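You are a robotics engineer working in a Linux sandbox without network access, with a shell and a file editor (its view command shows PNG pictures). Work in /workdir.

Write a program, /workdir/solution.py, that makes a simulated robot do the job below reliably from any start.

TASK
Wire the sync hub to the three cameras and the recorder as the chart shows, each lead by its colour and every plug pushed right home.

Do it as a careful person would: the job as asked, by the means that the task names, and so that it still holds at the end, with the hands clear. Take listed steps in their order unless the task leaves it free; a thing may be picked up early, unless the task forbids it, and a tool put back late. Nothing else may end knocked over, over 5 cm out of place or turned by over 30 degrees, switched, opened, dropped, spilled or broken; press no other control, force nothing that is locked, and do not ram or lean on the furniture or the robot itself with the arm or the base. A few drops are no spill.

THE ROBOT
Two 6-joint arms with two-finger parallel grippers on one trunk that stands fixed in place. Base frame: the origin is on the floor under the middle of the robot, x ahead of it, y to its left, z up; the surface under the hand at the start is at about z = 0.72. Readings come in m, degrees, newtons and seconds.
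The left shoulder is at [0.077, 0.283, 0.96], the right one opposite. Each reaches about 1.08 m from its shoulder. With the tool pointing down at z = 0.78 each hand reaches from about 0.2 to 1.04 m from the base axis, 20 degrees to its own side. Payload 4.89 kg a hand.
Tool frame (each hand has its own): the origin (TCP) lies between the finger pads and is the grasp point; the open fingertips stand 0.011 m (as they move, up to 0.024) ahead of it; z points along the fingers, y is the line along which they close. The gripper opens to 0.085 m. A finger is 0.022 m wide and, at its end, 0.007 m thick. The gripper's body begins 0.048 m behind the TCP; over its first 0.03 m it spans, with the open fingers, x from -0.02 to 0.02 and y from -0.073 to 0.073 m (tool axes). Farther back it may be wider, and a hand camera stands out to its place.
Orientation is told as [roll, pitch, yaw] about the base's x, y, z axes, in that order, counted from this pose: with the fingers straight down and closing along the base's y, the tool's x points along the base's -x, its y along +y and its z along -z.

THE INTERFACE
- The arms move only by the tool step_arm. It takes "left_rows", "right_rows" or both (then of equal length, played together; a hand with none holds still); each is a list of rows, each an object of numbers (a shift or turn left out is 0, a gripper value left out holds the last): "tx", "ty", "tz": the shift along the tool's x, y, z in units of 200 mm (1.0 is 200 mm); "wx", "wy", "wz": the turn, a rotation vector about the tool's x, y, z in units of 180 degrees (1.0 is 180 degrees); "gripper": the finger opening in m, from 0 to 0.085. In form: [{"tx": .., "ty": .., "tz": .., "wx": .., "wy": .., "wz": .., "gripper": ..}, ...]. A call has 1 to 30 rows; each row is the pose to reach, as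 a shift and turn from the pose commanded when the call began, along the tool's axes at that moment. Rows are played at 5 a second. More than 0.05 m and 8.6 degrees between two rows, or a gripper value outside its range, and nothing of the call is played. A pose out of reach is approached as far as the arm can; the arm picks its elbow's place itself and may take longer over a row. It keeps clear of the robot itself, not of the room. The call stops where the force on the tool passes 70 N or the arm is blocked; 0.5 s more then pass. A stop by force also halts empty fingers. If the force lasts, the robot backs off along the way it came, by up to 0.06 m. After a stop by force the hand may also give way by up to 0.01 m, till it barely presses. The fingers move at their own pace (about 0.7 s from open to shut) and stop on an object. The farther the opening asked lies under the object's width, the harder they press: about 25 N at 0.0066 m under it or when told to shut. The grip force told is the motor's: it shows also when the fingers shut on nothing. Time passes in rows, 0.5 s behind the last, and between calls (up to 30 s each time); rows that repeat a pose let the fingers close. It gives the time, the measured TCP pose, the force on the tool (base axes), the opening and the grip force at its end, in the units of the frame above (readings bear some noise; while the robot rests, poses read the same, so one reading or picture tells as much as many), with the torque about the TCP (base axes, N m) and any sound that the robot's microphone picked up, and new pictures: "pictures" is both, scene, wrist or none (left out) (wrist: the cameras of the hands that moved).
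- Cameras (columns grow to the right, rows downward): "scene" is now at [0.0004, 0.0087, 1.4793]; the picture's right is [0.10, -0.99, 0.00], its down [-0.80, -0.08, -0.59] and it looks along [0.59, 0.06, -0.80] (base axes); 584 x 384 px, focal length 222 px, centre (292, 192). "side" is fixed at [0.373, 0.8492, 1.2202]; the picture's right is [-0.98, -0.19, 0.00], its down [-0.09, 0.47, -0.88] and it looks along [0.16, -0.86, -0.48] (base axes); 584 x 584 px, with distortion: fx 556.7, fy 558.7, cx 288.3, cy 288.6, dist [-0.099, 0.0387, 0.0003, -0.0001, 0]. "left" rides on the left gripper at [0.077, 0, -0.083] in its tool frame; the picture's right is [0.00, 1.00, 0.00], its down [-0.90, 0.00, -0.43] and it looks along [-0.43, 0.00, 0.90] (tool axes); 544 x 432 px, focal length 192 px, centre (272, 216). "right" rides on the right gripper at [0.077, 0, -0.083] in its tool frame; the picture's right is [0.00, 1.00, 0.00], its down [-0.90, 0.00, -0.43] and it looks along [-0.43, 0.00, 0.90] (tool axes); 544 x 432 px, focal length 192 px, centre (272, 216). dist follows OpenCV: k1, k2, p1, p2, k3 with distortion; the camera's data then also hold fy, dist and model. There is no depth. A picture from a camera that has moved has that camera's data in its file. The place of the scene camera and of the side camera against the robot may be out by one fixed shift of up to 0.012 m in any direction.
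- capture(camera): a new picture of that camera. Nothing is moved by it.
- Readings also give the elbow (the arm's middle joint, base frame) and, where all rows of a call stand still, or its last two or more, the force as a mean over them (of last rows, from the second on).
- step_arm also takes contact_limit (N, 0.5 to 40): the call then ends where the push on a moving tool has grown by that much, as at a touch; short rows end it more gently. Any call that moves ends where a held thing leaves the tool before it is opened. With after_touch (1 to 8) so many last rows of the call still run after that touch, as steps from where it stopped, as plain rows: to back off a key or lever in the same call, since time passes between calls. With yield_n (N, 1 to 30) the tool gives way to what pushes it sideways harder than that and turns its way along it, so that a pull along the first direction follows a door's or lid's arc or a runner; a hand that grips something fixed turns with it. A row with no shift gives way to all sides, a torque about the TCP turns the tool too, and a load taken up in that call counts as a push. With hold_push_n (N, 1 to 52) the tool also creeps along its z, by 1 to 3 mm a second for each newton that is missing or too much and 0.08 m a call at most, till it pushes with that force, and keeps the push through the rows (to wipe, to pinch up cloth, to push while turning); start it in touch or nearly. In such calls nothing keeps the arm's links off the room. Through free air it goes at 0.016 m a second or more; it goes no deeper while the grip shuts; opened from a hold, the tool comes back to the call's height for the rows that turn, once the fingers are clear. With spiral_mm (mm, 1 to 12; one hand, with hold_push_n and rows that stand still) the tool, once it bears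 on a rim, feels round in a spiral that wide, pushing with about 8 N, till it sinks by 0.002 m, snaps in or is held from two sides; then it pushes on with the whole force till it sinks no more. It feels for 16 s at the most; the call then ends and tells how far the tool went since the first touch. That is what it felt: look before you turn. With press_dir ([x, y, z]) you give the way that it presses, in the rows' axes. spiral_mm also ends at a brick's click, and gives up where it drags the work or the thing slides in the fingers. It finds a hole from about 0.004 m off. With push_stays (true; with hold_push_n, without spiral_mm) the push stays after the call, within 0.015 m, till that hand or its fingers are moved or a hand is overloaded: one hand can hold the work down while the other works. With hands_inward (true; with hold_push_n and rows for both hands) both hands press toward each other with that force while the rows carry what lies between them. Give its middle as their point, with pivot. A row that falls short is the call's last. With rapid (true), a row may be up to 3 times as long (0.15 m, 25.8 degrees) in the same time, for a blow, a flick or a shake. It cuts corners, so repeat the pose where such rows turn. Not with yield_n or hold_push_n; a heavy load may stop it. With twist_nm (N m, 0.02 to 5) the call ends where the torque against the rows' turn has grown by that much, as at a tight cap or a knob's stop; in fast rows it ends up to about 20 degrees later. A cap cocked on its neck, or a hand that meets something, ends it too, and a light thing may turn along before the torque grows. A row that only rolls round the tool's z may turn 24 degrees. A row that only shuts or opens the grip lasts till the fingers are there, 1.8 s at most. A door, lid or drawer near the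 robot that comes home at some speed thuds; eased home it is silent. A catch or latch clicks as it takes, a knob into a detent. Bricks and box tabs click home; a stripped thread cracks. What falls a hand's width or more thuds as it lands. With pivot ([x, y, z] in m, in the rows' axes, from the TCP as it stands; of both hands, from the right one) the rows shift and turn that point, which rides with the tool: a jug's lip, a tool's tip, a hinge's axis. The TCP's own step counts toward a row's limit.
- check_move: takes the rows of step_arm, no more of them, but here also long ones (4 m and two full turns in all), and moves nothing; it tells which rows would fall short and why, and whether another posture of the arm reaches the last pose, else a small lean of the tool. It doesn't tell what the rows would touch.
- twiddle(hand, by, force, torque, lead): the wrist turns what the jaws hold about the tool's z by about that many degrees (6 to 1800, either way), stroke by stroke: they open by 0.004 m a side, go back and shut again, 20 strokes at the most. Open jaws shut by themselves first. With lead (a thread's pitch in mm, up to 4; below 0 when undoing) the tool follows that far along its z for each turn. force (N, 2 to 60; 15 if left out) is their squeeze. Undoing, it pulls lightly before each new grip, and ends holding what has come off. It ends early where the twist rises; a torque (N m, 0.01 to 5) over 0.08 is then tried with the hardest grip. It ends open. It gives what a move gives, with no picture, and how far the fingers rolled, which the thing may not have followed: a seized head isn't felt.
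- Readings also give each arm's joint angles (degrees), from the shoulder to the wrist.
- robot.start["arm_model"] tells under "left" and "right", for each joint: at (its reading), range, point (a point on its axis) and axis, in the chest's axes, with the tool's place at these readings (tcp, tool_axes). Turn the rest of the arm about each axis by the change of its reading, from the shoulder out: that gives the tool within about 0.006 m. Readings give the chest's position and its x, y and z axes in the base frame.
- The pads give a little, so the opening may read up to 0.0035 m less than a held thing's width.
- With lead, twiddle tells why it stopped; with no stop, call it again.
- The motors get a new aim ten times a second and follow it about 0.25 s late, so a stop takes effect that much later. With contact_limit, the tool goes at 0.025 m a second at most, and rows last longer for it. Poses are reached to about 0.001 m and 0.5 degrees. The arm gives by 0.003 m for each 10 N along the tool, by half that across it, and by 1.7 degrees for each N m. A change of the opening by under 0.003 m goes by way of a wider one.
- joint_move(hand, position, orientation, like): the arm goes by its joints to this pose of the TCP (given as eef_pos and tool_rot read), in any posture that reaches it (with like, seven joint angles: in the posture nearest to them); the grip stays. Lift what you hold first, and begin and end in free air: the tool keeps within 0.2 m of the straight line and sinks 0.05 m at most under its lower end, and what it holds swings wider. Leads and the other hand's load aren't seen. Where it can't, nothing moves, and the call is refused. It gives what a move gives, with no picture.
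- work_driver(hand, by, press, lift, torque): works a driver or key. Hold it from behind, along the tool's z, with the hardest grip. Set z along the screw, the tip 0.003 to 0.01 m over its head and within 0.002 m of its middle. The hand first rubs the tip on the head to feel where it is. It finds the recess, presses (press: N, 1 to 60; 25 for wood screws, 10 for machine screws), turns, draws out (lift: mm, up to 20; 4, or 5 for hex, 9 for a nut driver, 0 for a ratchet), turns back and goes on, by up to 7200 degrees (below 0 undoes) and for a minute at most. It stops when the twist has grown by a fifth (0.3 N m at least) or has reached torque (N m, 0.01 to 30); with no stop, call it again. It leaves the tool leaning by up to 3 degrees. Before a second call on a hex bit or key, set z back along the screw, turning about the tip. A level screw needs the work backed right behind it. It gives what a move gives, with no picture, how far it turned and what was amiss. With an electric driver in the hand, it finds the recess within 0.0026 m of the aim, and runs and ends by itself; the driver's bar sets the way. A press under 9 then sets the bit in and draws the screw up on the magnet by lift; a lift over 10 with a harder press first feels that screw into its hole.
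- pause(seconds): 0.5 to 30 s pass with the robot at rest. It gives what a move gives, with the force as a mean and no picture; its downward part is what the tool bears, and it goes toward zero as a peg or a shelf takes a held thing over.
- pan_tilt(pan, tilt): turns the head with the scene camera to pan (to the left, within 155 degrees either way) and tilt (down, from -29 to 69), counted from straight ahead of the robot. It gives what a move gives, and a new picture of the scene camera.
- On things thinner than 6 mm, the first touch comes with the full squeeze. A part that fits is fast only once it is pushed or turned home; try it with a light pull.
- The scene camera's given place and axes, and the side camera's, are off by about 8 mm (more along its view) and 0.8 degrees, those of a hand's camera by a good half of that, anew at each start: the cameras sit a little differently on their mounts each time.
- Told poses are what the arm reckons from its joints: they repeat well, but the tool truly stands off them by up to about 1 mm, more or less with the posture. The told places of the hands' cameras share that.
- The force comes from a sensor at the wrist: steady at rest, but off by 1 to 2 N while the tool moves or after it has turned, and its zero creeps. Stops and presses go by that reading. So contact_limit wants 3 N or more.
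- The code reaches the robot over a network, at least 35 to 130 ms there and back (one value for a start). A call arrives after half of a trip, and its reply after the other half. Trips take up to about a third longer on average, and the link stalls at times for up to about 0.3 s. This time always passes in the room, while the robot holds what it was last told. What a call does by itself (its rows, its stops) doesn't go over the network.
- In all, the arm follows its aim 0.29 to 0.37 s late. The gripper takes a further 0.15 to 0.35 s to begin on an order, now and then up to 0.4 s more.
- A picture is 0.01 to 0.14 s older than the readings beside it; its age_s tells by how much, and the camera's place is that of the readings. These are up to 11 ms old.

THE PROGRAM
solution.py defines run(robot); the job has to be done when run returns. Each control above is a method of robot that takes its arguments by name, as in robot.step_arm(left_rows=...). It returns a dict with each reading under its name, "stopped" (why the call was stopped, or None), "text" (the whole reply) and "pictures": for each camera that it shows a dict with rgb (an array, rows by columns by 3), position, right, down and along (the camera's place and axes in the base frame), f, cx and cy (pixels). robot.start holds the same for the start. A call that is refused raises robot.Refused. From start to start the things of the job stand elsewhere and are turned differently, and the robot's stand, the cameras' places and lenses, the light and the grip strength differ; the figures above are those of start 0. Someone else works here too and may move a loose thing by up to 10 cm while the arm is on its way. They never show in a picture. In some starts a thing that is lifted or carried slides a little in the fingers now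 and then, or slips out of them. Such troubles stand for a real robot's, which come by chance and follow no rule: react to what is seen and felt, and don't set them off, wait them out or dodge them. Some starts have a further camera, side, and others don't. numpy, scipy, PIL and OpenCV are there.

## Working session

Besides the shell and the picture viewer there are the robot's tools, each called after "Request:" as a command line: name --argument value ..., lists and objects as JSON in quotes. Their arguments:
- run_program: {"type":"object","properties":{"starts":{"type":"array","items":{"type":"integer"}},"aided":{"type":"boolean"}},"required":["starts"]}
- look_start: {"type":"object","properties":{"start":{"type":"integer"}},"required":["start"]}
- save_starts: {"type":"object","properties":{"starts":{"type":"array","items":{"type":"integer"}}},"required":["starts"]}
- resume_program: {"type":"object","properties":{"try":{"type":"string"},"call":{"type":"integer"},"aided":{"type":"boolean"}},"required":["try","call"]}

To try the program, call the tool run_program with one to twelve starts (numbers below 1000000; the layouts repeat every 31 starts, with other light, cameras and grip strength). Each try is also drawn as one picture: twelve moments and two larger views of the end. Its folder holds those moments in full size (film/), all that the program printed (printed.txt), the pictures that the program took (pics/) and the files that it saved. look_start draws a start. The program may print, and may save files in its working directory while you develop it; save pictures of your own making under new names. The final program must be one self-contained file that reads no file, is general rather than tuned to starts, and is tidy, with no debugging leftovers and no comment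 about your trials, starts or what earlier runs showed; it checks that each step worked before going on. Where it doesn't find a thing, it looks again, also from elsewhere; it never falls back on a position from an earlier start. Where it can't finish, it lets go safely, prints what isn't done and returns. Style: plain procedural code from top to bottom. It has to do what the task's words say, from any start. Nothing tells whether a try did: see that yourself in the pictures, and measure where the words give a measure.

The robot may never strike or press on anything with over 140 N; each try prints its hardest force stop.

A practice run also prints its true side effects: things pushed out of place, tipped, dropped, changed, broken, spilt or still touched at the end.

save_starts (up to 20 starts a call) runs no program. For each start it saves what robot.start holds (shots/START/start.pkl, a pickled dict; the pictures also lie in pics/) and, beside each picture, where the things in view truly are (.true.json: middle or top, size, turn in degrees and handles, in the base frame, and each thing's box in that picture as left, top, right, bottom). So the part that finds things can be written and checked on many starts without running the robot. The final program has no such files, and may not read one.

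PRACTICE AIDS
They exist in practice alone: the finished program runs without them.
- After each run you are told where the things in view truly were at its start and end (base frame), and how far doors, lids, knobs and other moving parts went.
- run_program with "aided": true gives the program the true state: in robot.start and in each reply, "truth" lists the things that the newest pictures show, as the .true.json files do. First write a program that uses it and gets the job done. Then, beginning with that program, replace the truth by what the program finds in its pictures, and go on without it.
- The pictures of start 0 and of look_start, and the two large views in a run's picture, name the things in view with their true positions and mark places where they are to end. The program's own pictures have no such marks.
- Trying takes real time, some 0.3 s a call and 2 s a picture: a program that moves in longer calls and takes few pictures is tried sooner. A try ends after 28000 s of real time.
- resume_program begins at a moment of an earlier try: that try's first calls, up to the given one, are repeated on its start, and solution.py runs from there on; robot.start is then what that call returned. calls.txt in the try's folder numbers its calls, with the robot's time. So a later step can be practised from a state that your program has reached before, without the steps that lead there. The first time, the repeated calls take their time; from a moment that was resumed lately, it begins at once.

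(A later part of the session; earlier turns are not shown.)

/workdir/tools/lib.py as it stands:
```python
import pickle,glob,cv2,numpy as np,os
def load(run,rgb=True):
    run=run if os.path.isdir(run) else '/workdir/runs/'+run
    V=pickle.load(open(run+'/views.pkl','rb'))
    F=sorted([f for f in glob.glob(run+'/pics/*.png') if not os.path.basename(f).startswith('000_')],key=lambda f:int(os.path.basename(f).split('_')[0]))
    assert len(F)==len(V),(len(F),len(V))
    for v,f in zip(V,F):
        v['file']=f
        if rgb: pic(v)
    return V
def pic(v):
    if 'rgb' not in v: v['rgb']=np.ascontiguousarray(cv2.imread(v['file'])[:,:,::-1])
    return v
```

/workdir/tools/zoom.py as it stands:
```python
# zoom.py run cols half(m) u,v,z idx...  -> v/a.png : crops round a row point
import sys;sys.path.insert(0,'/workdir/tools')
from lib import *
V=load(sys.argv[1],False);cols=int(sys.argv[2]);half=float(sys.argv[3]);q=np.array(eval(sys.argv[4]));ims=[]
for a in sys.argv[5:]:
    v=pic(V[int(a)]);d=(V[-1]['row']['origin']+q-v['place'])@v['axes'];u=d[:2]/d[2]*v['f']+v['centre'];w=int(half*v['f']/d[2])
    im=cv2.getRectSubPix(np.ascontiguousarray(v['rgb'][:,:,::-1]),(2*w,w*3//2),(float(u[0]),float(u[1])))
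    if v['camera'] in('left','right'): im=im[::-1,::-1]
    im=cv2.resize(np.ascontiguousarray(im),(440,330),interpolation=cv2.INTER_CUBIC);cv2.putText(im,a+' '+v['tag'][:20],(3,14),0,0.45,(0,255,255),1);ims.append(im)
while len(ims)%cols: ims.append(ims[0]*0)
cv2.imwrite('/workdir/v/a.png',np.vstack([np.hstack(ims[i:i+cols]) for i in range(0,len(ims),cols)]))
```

View /workdir/v/a.png

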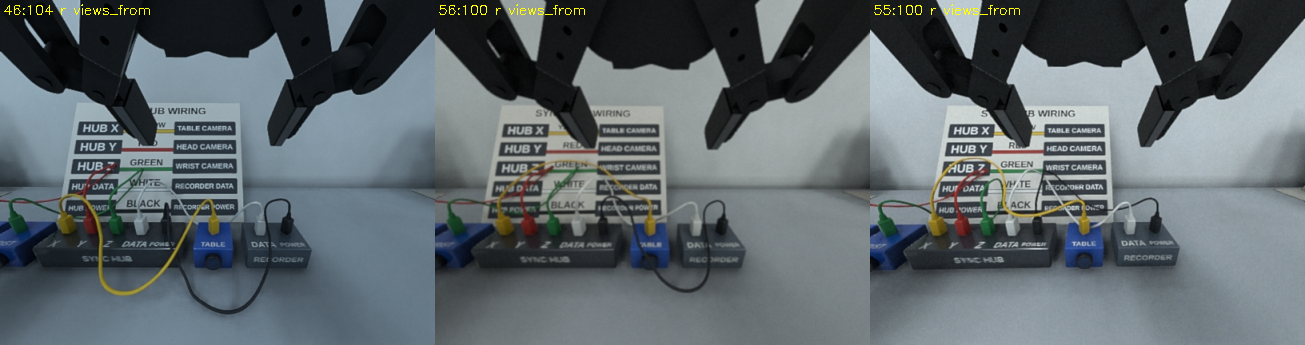

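```bash
cd /workdir && grep -A13 -m1 '^green' runs/014_start49/log.txt | grep -v view | cut -c1-160; python3 tools/zoom.py 014_start49 4 0.075 "(-0.09,-0.31,0.73)" 46 48 50 52; grep -h -B1 'pinch 0' runs/01[014]*/log.txt | grep -c pinch; grep -h 'pinch_out' runs/01[014]*/log.txt | grep STOP | cut -c1-140
```

```text
green [([-0.09, -0.31], -83), ([-0.05, 0.17], 92)]
-> wrist camera left -30.0 R
  #115 t188 plug_in<wire_lead l [671.4, -281.1, 802.5] [0.0, 25.1, 97.3] F[-1.0, -3.5, -1.6] w85.1 r [487.1, -549.5, 1049.2] [0.0, 0.1, -0.1] F[0.0, 0.3, 0.0] w
  #117 t190 pinch_out<plug_in l [659.5, -293.1, 804.0] [-0.5, 5.0, 63.0] F[-1.0, -3.2, -1.4] w40.3  
  #118 t191 pinch_out<plug_in l [658.4, -292.9, 802.3] [-0.6, 4.3, 62.0] F[0.0, 0.1, 0.2] w40.3  
  #119 t192 set_grip<pinch_out l [658.4, -292.9, 802.4] [-0.6, 4.3, 62.0] F[0.3, 0.3, 0.1] w19.6  
  #120 t193 set_grip<pinch_out l [658.4, -292.9, 802.4] [-0.6, 4.3, 62.0] F[0.0, 0.5, 0.3] w40.3  
  #121 t194 pinch_out<plug_in l [656.0, -294.9, 813.2] [-0.7, 4.3, 62.0] F[0.0, 0.4, 0.2] w40.3  
green [([-0.09, -0.31], -82), ([-0.05, 0.17], 92)]
44
  #194 t325 carry<pinch_out r [729.1, -360.4, 753.2] [0.1, -29.7, 47.9] F[0.5, -1.0, -0.5] w20.0  STOP row 3 (right hand): the held thing le
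```

View /workdir/v/a.png

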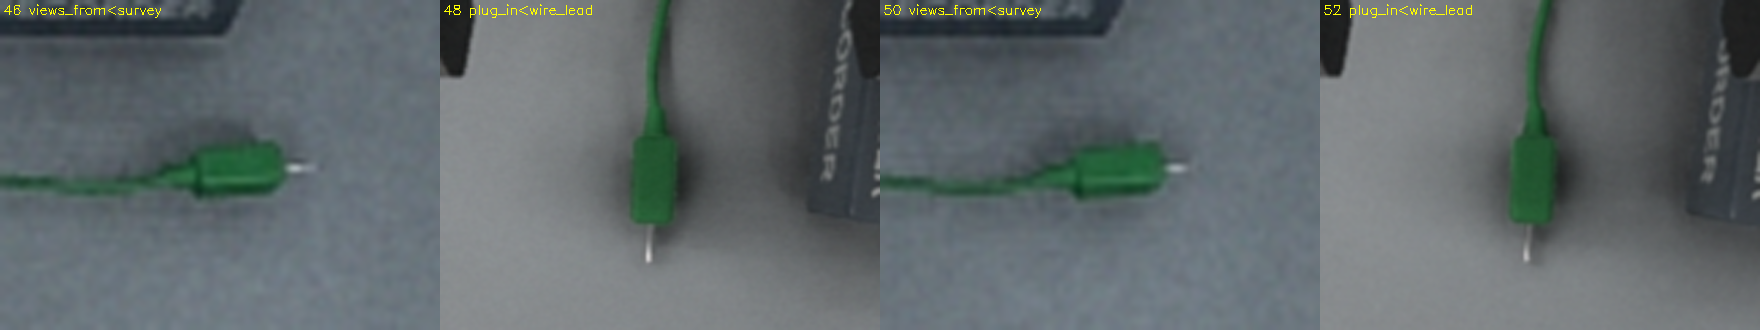

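```bash
cd /workdir && cat build.sh && cat src/p1_base.py
```

```text
#!/bin/bash
cd /workdir
case $1 in
truth) cat src/p1_base.py src/p2_row.py src/p3_truth.py src/p4_job.py $2 src/dev.py > solution.py;;
dev) cat src/p1_base.py src/p2_row.py src/p3_plugs.py src/p4_job.py $2 src/dev.py > solution.py;;
final) cat src/p1_base.py src/p2_row.py src/p3_plugs.py src/p4_job.py | grep -v '#dev$' > solution.py;;
esac
python3 -m py_compile solution.py && wc -l solution.py
"""Wires the sync hub to the three cameras and the recorder.

The leads lie flat and the sockets face up. Each plug is therefore gripped with the
hand leaning far over its lead, stood upright by pitching the hand the other way,
and pushed into its socket until it snaps.
"""
import itertools

import cv2
import numpy as np
from scipy import ndimage
from scipy.optimize import least_squares
from scipy.spatial.transform import Rotation

# The wiring chart: each lead's left and right socket. They are wired in this order: white needs
# the most room for the hand, and yellow's long loop may sag over other sockets.
CHART = {
    'white': ('hub data', 'recorder data'),
    'black': ('hub power', 'recorder power'),
    'green': ('wrist camera', 'hub Z'),
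    'red': ('head camera', 'hub Y'),
    'yellow': ('hub X', 'table camera'),
}

# The row of devices: each socket's kind and its place to the left of the hub's middle (m).
SOCKETS = {
    'head camera': ('jack', 0.260), 'wrist camera': ('jack', 0.170),
    'hub X': ('jack', 0.086), 'hub Y': ('jack', 0.043), 'hub Z': ('jack', 0.0),
    'hub data': ('slot', -0.043), 'hub power': ('barrel', -0.086),
    'table camera': ('jack', -0.167),
    'recorder data': ('slot', -0.247), 'recorder power': ('barrel', -0.293),
}
BENCH_Z = 0.72
TOP_Z = BENCH_Z + 0.042

# The plugs (m).
HALF_LENGTH = 0.015
HALF_HEIGHT = 0.0075
WIDTH = {'white': 0.019, 'black': 0.015, 'green': 0.015, 'yellow': 0.015, 'red': 0.015}
PIN_LENGTH = {'white': 0.009, 'black': 0.010, 'green': 0.014, 'yellow': 0.014, 'red': 0.014}

# The robot.
SIDE = {'left': 1, 'right': -1}
OTHER = {'left': 'right', 'right': 'left'}
FINGERS_DOWN = np.diag([-1.0, 1.0, -1.0])
OPEN = 0.085
TIP = 0.0243
FINGER_HALF_WIDTH = 0.011
CAMERA_PLACE = np.array([0.077, 0.0, -0.0825])
CAMERA_AXES = np.array([[0.0, 1.0, 0.0], [-0.903, 0.0, -0.4297], [-0.4297, 0.0, 0.903]]).T
UP = np.array([0.0, 0.0, 1.0])


# ---------------------------------------------------------------- moving
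# A stance is [x, y, z, yaw, pitch] of a tool, in m and degrees.

def tool_axes(yaw, pitch):
    return Rotation.from_euler('ZY', [yaw, pitch], degrees=True).as_matrix() @ FINGERS_DOWN


def stance(point, yaw, pitch, tool_point=(0.0, 0.0, 0.0)):
    """The stance that puts a point of the tool at a point of the room."""
    return np.r_[point - tool_axes(yaw, pitch) @ tool_point, yaw, pitch]


def shifted(base, shift):
    return base + np.r_[shift, 0.0, 0.0]


def wrap(angle):
    return (angle + 180.0) % 360.0 - 180.0


def heading(angle):
    return np.array([np.cos(np.radians(angle)), np.sin(np.radians(angle)), 0.0])


def bearing(vector):
    return np.degrees(np.arctan2(vector[1], vector[0]))


def tool_pose(job, hand):
    turn = Rotation.from_euler('xyz', job['read'][hand + '_tool_rot'], degrees=True)
    return np.array(job['read'][hand + '_eef_pos'], float), turn.as_matrix() @ FINGERS_DOWN


def present_stance(job, hand):
    _, pitch, yaw = job['read'][hand + '_tool_rot']
    return np.r_[job['read'][hand + '_eef_pos'], yaw, pitch]


def reach_margin(hand, goal):
    """How far (m) the arm is from being stretched out or folded up; below 0 it can't get there."""
    along = tool_axes(*goal[3:])[:, 2]
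    wrist = goal[:3] - 0.242 * along - [0.06, 0.42 * SIDE[hand], 0.96]
    radius = max(np.hypot(*wrist[:2]), 0.134)
    swing = bearing(wrist) + SIDE[hand] * np.degrees(np.arcsin(0.134 / radius))
    if abs(goal[3] - swing) > 155:
        return -1.0
    link = np.cross(heading(swing + 90), along)
    forearm_end = wrist + 0.1 * link / np.linalg.norm(link)
    span = np.hypot(forearm_end @ heading(swing), forearm_end[2])
    return min(0.805 - span, span - 0.18)


def path_through(start, goals, step):
    path = []
    for goal in goals:
        change = goal - start
        count = int(np.ceil(max(np.linalg.norm(change[:3]) / step, np.hypot(*change[3:]) / 7.5, 1)))
        path += [start + change * (i + 1) / count for i in range(count)]
        start = goal
    return path


def make_row(shift, turn=(0.0, 0.0, 0.0)):
    values = np.r_[np.asarray(shift) / 0.2, np.asarray(turn) / 180.0]
    return dict(zip(('tx', 'ty', 'tz', 'wx', 'wy', 'wz'), values.tolist()))


def rows_along(job, hand, path, grip):
    """Rows that follow a path; they trail it a little where a step would be too long."""
    place, axes = tool_pose(job, hand)
    shift, turn = np.zeros(3), Rotation.identity()
    rows = []
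    for goal in path:
        step = axes.T @ (goal[:3] - place) - shift
        shift = shift + step * min(1.0, 0.049 / (np.linalg.norm(step) + 1e-9))
        step = (turn.inv() * Rotation.from_matrix(axes.T @ tool_axes(*goal[3:]))).as_rotvec(degrees=True)
        turn = turn * Rotation.from_rotvec(step * min(1.0, 8.4 / (np.linalg.norm(step) + 1e-9)), degrees=True)
        rows.append(make_row(shift, turn.as_rotvec(degrees=True)))
        if grip is not None:
            rows[-1]['gripper'] = float(grip)
    return rows


def play(job, rows, **options):
    """Plays each hand's rows and notes the readings and sounds. False if the call was stopped or refused."""
    try:
        job['read'] = job['robot'].step_arm(**{hand + '_rows': r for hand, r in rows.items()}, **options)
    except job['robot'].Refused as refusal:
        print('A move was refused:', refusal)
        return False
    job['heard'] += ' ' + str(job['read'].get('heard') or '')
    return not job['read']['stopped']


def move_hands(job, goals, grips, step=0.04, **options):
    """Takes each hand through its list of stances. False if the move was stopped."""
    paths = {hand: path_through(present_stance(job, hand), goals[hand], step) for hand in goals}
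    count = max(map(len, paths.values()))
    for part in np.array_split(np.arange(count), int(np.ceil(count / 22))):
        rows = {hand: rows_along(job, hand, [path[min(i, len(path) - 1)] for i in part], grips.get(hand))
                for hand, path in paths.items()}
        if not play(job, rows, **options):
            return False
    return True


def move(job, hand, *goals, grip=None, **options):
    return move_hands(job, {hand: goals}, {hand: grip}, **options)


def set_grip(job, hand, opening):
    play(job, {hand: [{'gripper': float(opening)}]})
    return job['read'][hand + '_grip_width']
```

```bash
cd /workdir && cat src/p4_job.py
```

```text
# ---------------------------------------------------------------- handling plugs
# The hand's pitch when a held plug lies flat, and when it stands upright.
FLAT, UPRIGHT = 55.0, -35.0
# A held plug in the tool frame: the ways of its pin and of its top face, and its centre.
PIN_WAY = np.array([np.cos(np.radians(FLAT)), 0.0, np.sin(np.radians(FLAT))])
TOP_WAY = np.array([np.sin(np.radians(FLAT)), 0.0, -np.cos(np.radians(FLAT))])
HOLD = np.array([-FINGER_HALF_WIDTH, 0.0, TIP]) + 0.004 * TOP_WAY + 0.003 * PIN_WAY
# The same for a plug that is pinched between its two ends.
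PINCH_PITCH, PINCH = -30.0, np.array([-0.004, 0.0, TIP + 0.004])
# How far a free plug may be taken from the socket that holds its lead's other end.
TETHER = 0.40
# The height of a held plug at which the rest of its lead hangs clear of the bench.
HANG_Z = BENCH_Z + 0.45


def park_stance(job, hand):
    return stance(from_row(job['row'], -0.28, 0.55 * SIDE[hand], 1.05), job['row']['yaw'], 0)


def grasp_stance(plug):
    return stance(plug['centre'], wrap(plug['angle'] + 180), FLAT, HOLD)


def upright_stance(job, back, left, z, yaw, hold=HOLD):
    """The stance that holds a plug, pin down, at a place in row coordinates."""
    return stance(from_row(job['row'], back, left, z), job['row']['yaw'] + yaw, UPRIGHT, hold)


def seated_stance(job, socket, yaw, hold=HOLD):
    return upright_stance(job, 0.0, SOCKETS[socket][1], TOP_Z + HALF_LENGTH, yaw, hold)


def holding(job, hand):
    return job['read'][hand + '_grip_width'] > 0.012


def carry(job, hand, *goals, step=0.03):
    return move(job, hand, *goals, step=step) and holding(job, hand)


def cramped(job, plug):
    """Whether the devices are in the way of the leaning hand."""
    goal = grasp_stance(plug)
    outline = np.array([[0, side * y, z] for side in (1, -1) for y, z in ((0.028, 0.024), (0.06, -0.04), (0.05, -0.2))])
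    back, left, _ = to_row(job['row'], goal[:3] + outline @ tool_axes(*goal[3:]).T).T
    return np.any((back > [-0.047, -0.037, 0.0] * 2) & (left > -0.34) & (left < 0.31))


def crowding(job, plug):
    """The share of the fingers' room round a plug that other leads take up."""
    along, across = abs((job['others'] - plug['centre']) @ np.c_[heading(plug['angle']), heading(plug['angle'] + 90)]).T
    return np.sum((along < 0.022) & (across < 0.025)) * SURVEY_CELL ** 2 / (0.044 * 0.05)


def failures(job, plug):
    return sum(np.linalg.norm(place - plug['centre']) < 0.015 for place in job['failed'])


def insertion_yaws(socket, wide):
    """The hand's yaws that suit a socket, the best first; a plug held across its width needs a quarter turn."""
    if wide:
        return [90.0 if socket == 'recorder data' else -90.0]
    if 'hub' in socket or 'data' in socket:
        return [0.0]
    inward = -np.sign(SOCKETS[socket][1])
    return [30 * inward, 0.0, -20 * inward]


def choose(job, plugs, sockets):
    """The plug, socket, hand and yaw that make the easiest next step."""
    options = []
    for plug, socket, hand in itertools.product(plugs, sockets, SIDE):
        for rank, yaw in enumerate(insertion_yaws(socket, plug['colour'] == 'white')):
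            start, end = grasp_stance(plug), shifted(seated_stance(job, socket, yaw), 0.08 * UP)
            margins = np.array([reach_margin(hand, start), reach_margin(hand, end)])
            cost = np.maximum(0.02 - margins, 0) @ [100, 1000] - np.minimum(margins, 0.15).sum()
            cost += 0.3 * np.linalg.norm((end - start)[:3]) + 0.1 * rank + 0.5 * ('hub' in socket)
            cost += cramped(job, plug) + 3 * crowding(job, plug) + 0.8 * failures(job, plug)
            options.append((cost, plug, socket, hand, yaw))
    return min(options, key=lambda option: option[0])[1:]


def clear_place(job, plug):
    """A place near a plug with room to grip it, even if its stiff cable turns it back as it lies now."""
    back, left, z = to_row(job['row'], plug['centre'])
    anchors = [SOCKETS[socket][1] for socket in CHART[plug['colour']] if socket in job['plugged']]
    options = []
    for to_back, to_left in itertools.product(np.arange(-0.39, -0.11, 0.01), left + np.arange(-0.06, 0.061, 0.02)):
        moved = dict(plug, centre=from_row(job['row'], to_back, to_left, z))
        cost = np.hypot(to_back - back + 0.04, to_left - left) + 2 * crowding(job, moved) + 5 * max(abs(to_left) - 0.33, 0)
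        cost += cramped(job, dict(plug, centre=from_row(job['row'], to_back + 0.03, to_left, z)))
        cost += sum(9 * max(np.hypot(to_back, to_left - anchor) - TETHER, 0) for anchor in anchors)
        options.append((cost, moved['centre']))
    return min(options, key=lambda option: option[0])[1]


def pinch_out(job, hand, plug):
    """Pinches an awkward plug between its ends, from the front, and moves it to a clear place."""
    yaw = (plug['angle'] - job['row']['yaw']) % 180 - 90 + job['row']['yaw']
    goal = stance(plug['centre'], yaw, PINCH_PITCH, PINCH)
    over = shifted(goal, -0.03 * tool_axes(yaw, PINCH_PITCH)[:, 2])
    target = stance(clear_place(job, plug) + 0.002 * UP, job['row']['yaw'], PINCH_PITCH, PINCH)
    if move(job, hand, shifted(over, 0.03 * UP), over, grip=0.04):
        move(job, hand, goal, step=0.005, contact_limit=5)
        if set_grip(job, hand, 0.02) > 0.025:
            log('  pinch', job['read'][hand + '_grip_width'], to_row(job['row'], target[:3])[:2].round(2))  #dev
            carry(job, hand, shifted(goal, 0.004 * UP - 0.01 * heading(yaw)), shifted(goal, 0.025 * UP - 0.02 * heading(yaw)),
                  shifted(target, 0.025 * UP), target, step=0.012)
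        set_grip(job, hand, 0.04)
    here = present_stance(job, hand)
    move(job, hand, shifted(here, 0.1 * UP - 0.03 * heading(here[3])))


def grasp(job, hand, plug):
    """Grips a lying plug by its sides. Gives the plug with its place in the hand, or None."""
    if not move(job, hand, shifted(grasp_stance(plug), 0.04 * UP)):
        return None
    seen = plug_from_close(job, plug, take_view(job, hand))
    log('  close', seen and [(1000 * (seen['centre'] - plug['centre'])[:2]).round().tolist(), round(wrap(seen['angle'] - plug['angle']))])  #dev
    if seen is None or abs(wrap(seen['angle'] - plug['angle'])) > 25:
        return None
    goal = grasp_stance(seen)
    move(job, hand, shifted(goal, 0.02 * UP), grip=WIDTH[plug['colour']] + 0.01)
    move(job, hand, goal, step=0.006, contact_limit=6)
    place, axes = tool_pose(job, hand)
    hold = axes.T @ (seen['centre'] - place) * [1, 0, 1]
    if np.linalg.norm(hold - HOLD) < 0.005 and 0.012 < set_grip(job, hand, 0) < WIDTH[plug['colour']] + 0.0015:
        return dict(seen, hold=hold, wide=job['read'][hand + '_grip_width'] > 0.017)
    log('  NOGRIP', (1000 * (hold - HOLD)).round(), job['read'][hand + '_grip_width'])  #dev
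    set_grip(job, hand, 0.03)
    return None


def lay_out(job, hand, socket, yaw):
    """Lifts a whole lead by the held plug and, on the way to the socket, lays its far end on the front of the bench.

    While the lead hangs, it goes back and forth once to shed any cable that rests on its lower plug.
    """
    side = -1 if any(socket == ends[0] for ends in CHART.values()) else 1
    arc = [upright_stance(job, -0.42 * out, SOCKETS[socket][1] + 0.1 * side * out, z, yaw + (90 * side - yaw) * out)
           for out, z in ((1.0, HANG_Z), (0.95, 1.135), (0.8, 1.11), (0.55, 1.06), (0.25, 0.95), (0.05, 0.86))]
    here = present_stance(job, hand)
    back, left, _ = to_row(job['row'], 0.7 * here[:3] + 0.3 * arc[0][:3] + 0.14 * heading(here[3]))
    hanging = stance(from_row(job['row'], min(back, -0.25), left, HANG_Z), here[3], UPRIGHT, HOLD)
    if not carry(job, hand, shifted(here, 0.06 * UP + 0.02 * heading(here[3])), hanging):
        return False
    peek(job, 'lifted')  #dev
    if not carry(job, hand, shifted(hanging, 0.1 * heading(job['row']['yaw']) + 0.02 * UP), arc[0], step=0.018):
        return False
    peek(job, 'hanging')  #dev
    return carry(job, hand, *arc[1:], step=0.025)


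def raise_loop(job, hand, socket):
    """Carries a lead's second plug high over the devices, so that the loop comes to lean behind them."""
    left = SOCKETS[socket][1]
    here = present_stance(job, hand)
    return carry(job, hand, shifted(here, 0.06 * UP + 0.03 * heading(here[3])),
                 *[upright_stance(job, back, left, z, 0) for back, z in ((-0.2, 0.95), (-0.03, 0.97), (0.0, 0.84))])


def push_down(job, hand, rock=0.0, **options):
    """Pushes the held plug straight down, pitching it about its pin by so many degrees."""
    rows = [make_row(np.zeros(3), [0.0, rock * share, 0.0]) for share in (0.3, 0.65, 1, 1, 1)]
    if rock:
        options['pivot'] = (HOLD + (HALF_LENGTH + 0.006) * PIN_WAY).tolist()
    play(job, {hand: rows}, hold_push_n=20, press_dir=(-UP @ tool_pose(job, hand)[1]).tolist(), **options)


def insert(job, hand, plug, socket, yaw):
    """Feels the pin into its socket and pushes until it snaps.

    A plug may sit askew in the fingers. It is rocked if it jams part way in, and aimed anew if it finds no hole.
    """
    seated = seated_stance(job, socket, yaw, plug['hold'])
    pin = PIN_LENGTH[plug['colour']]
    for offset in (0.0, -0.006, 0.006, -0.012):
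        touching = shifted(seated, pin * UP + offset * heading(seated[3]))
        if not carry(job, hand, shifted(touching, 0.03 * UP), shifted(touching, 0.011 * UP), step=0.02):
            return False
        held(job, hand, plug); peek(job, 'over')  #dev
        snaps = job['heard'].count('snap')
        move(job, hand, shifted(touching, -0.008 * UP), step=0.003, contact_limit=4)
        push_down(job, hand, spiral_mm=5)
        for rock in (5, 5, 6, -8, -8, -5, -5):
            if job['heard'].count('snap') == snaps and present_stance(job, hand)[2] < touching[2] - 0.003:
                log('  NOSNAP rock', rock, round(1000 * (present_stance(job, hand) - seated)[2], 1))  #dev
                push_down(job, hand, rock)
        log('  RESULT', plug['colour'], socket, 'snap' if job['heard'].count('snap') > snaps else 'NOSNAP', 1000 * (present_stance(job, hand) - seated)[:3])  #dev
        if job['heard'].count('snap') > snaps:
            push_down(job, hand, np.clip(UPRIGHT - present_stance(job, hand)[4], -2, 2))
            return True
        held(job, hand, plug); peek(job, 'stuck')  #dev
        move(job, hand, shifted(present_stance(job, hand), 0.03 * UP), step=0.01)
    return False


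def way_out(job, seated):
    """The stances by which a hand leaves a seated plug, toward the front."""
    away = -heading(seated[3])
    return [shifted(seated, 0.03 * away + 0.02 * UP),
            shifted(seated, 0.08 * away - 0.06 * heading(job['row']['yaw']) + 0.08 * UP)]


def let_go(job, hand):
    set_grip(job, hand, 0.028)
    move(job, hand, *way_out(job, present_stance(job, hand)), step=0.02)


def grip_seated(job, socket):
    """Shuts the better placed hand where a socket's plug should be, and gives that hand."""
    goal = seated_stance(job, socket, job['plugged'][socket])
    hand = max(SIDE, key=lambda hand: reach_margin(hand, goal))
    near, far = way_out(job, goal)
    move(job, OTHER[hand], park_stance(job, OTHER[hand]))
    if move(job, hand, far, near, grip=0.028):
        move(job, hand, goal, step=0.008, contact_limit=8)
    set_grip(job, hand, 0)
    return hand


def put_down(job, hand, plug):
    """Lays whatever the fingers still hold back on the bench where the plug lay."""
    goal = grasp_stance(plug)
    if job['read'][hand + '_grip_width'] > 0.002:
        here = present_stance(job, hand)
        midway = np.r_[(here[:2] + goal[:2]) / 2, max(here[2], 0.92), here[3:]]
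        if move(job, hand, shifted(here, 0.02 * UP), midway, shifted(goal, 0.1 * UP), shifted(goal, 0.025 * UP), step=0.025):
            move(job, hand, shifted(goal, 0.002 * UP), step=0.006, contact_limit=5)
    set_grip(job, hand, 0.03)
    move(job, hand, shifted(present_stance(job, hand), 0.1 * UP - 0.03 * heading(job['row']['yaw'])))


# ---------------------------------------------------------------- the job

def deliver(job, hand, plug, socket, yaw):
    """Takes a held plug into its socket, or else lays it down again."""
    second = any(end in job['plugged'] for end in CHART[plug['colour']])
    carried = raise_loop(job, hand, socket) if second else lay_out(job, hand, socket, yaw)
    if carried and insert(job, hand, plug, socket, yaw):
        job['plugged'][socket] = 0.0 if plug['wide'] else yaw
        let_go(job, hand)
    else:
        put_down(job, hand, plug)


def plug_in(job, plugs, sockets):
    """One try at getting one of a lead's lying plugs into one of its free sockets."""
    plug, socket, hand, yaw = choose(job, plugs, sockets)
    log('->', socket, hand, yaw, 'LR'[int(plug['centre'][1] < max(p['centre'][1] for p in plugs))])  #dev
    look = stance(plug['centre'] + 0.18 * UP, np.clip(grasp_stance(plug)[3], -110, 110), 25, CAMERA_PLACE)
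    move_hands(job, {hand: [shifted(look, 0.1 * UP), look], OTHER[hand]: [park_stance(job, OTHER[hand])]}, {})
    seen = plug_from_close(job, plug, take_view(job, hand))
    if seen is None:
        log('  NOTSEEN')  #dev
        job['failed'].append(plug['centre'])
    elif cramped(job, seen) or failures(job, seen) % 2 or reach_margin(hand, grasp_stance(seen)) < 0:
        job['failed'].append(seen['centre'])
        pinch_out(job, hand, seen)
    elif gripped := grasp(job, hand, seen):
        held(job, hand, gripped)  #dev
        yaws = insertion_yaws(socket, gripped['wide'])
        deliver(job, hand, gripped, socket, yaw if yaw in yaws else yaws[0])
    else:
        job['failed'].append(seen['centre'])
        move(job, hand, shifted(present_stance(job, hand), 0.1 * UP))


def lay_anew(job, colour):
    """Unplugs a half-wired lead and lays it out again, to bring its free plug within reach."""
    socket = next(end for end in CHART[colour] if end in job['plugged'])
    log('  ANEW', socket)  #dev
    hand = grip_seated(job, socket)
    yaw = job['plugged'].pop(socket)
    heard = job['heard']
    if holding(job, hand) and carry(job, hand, shifted(present_stance(job, hand), 0.04 * UP), step=0.004):
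        job['heard'] = heard
        left = SOCKETS[socket][1]
        plug = {'colour': colour, 'centre': from_row(job['row'], -0.12, left, BENCH_Z + HALF_HEIGHT),
                'angle': job['row']['yaw'] + np.copysign(90, left), 'hold': HOLD, 'wide': False}
        deliver(job, hand, dict(plug, centre=clear_place(job, plug)), socket, yaw)
    else:
        job['plugged'][socket] = yaw
        let_go(job, hand)
        check_socket(job, socket)


def check_socket(job, socket):
    """Pushes a socket's plug home once more, or notes that the socket is empty."""
    hand = grip_seated(job, socket)
    log('  CHECK', socket, holding(job, hand))  #dev
    if holding(job, hand):
        push_down(job, hand)
    else:
        del job['plugged'][socket]
    let_go(job, hand)


def wire_lead(job, colour):
    """Works on a lead until both its plugs are in, or too many tries have failed."""
    fruitless = 0
    for _ in range(10):
        sockets = [socket for socket in CHART[colour] if socket not in job['plugged']]
        if not sockets:
            return
        plugs = survey(job, colour)
        peek(job, 'survey')  #dev
        log(colour, [(to_row(job['row'], p['centre'])[:2].round(2).tolist(), round(p['angle'])) for p in plugs])  #dev
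        if len(sockets) == 1 and (not plugs or fruitless >= 4):
            lay_anew(job, colour)
            fruitless = 0
        elif plugs:
            plug_in(job, plugs[:len(sockets)], sockets)
            fruitless = 0 if any(socket in job['plugged'] for socket in sockets) else fruitless + 1
        else:
            return


def run(robot):
    job = {'robot': robot, 'read': robot.start, 'heard': '', 'mounts': {}, 'plugged': {}, 'failed': []}
    if not (find_row(job) and calibrate_cameras(job) and find_sockets(job)):
        print('Not done: the sockets were not found, so no lead is plugged in.')
        return
    log('row', job['row'])  #dev
    for colour in 2 * list(CHART):
        wire_lead(job, colour)
        if 'pop' in job['heard']:
            job['heard'] = ''
            for socket in [socket for socket in SOCKETS if socket in job['plugged']]:
                check_socket(job, socket)
    views_from(job, -0.22, (0.17, -0.17), 0.95, -45)  #dev
    move_hands(job, {hand: [park_stance(job, hand)] for hand in SIDE}, {})
    peek(job, 'end')  #dev
    missing = [socket for socket in SOCKETS if socket not in job['plugged']]
    print('Not plugged in: ' + ', '.join(missing) if missing else 'All five leads are plugged in.')
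```

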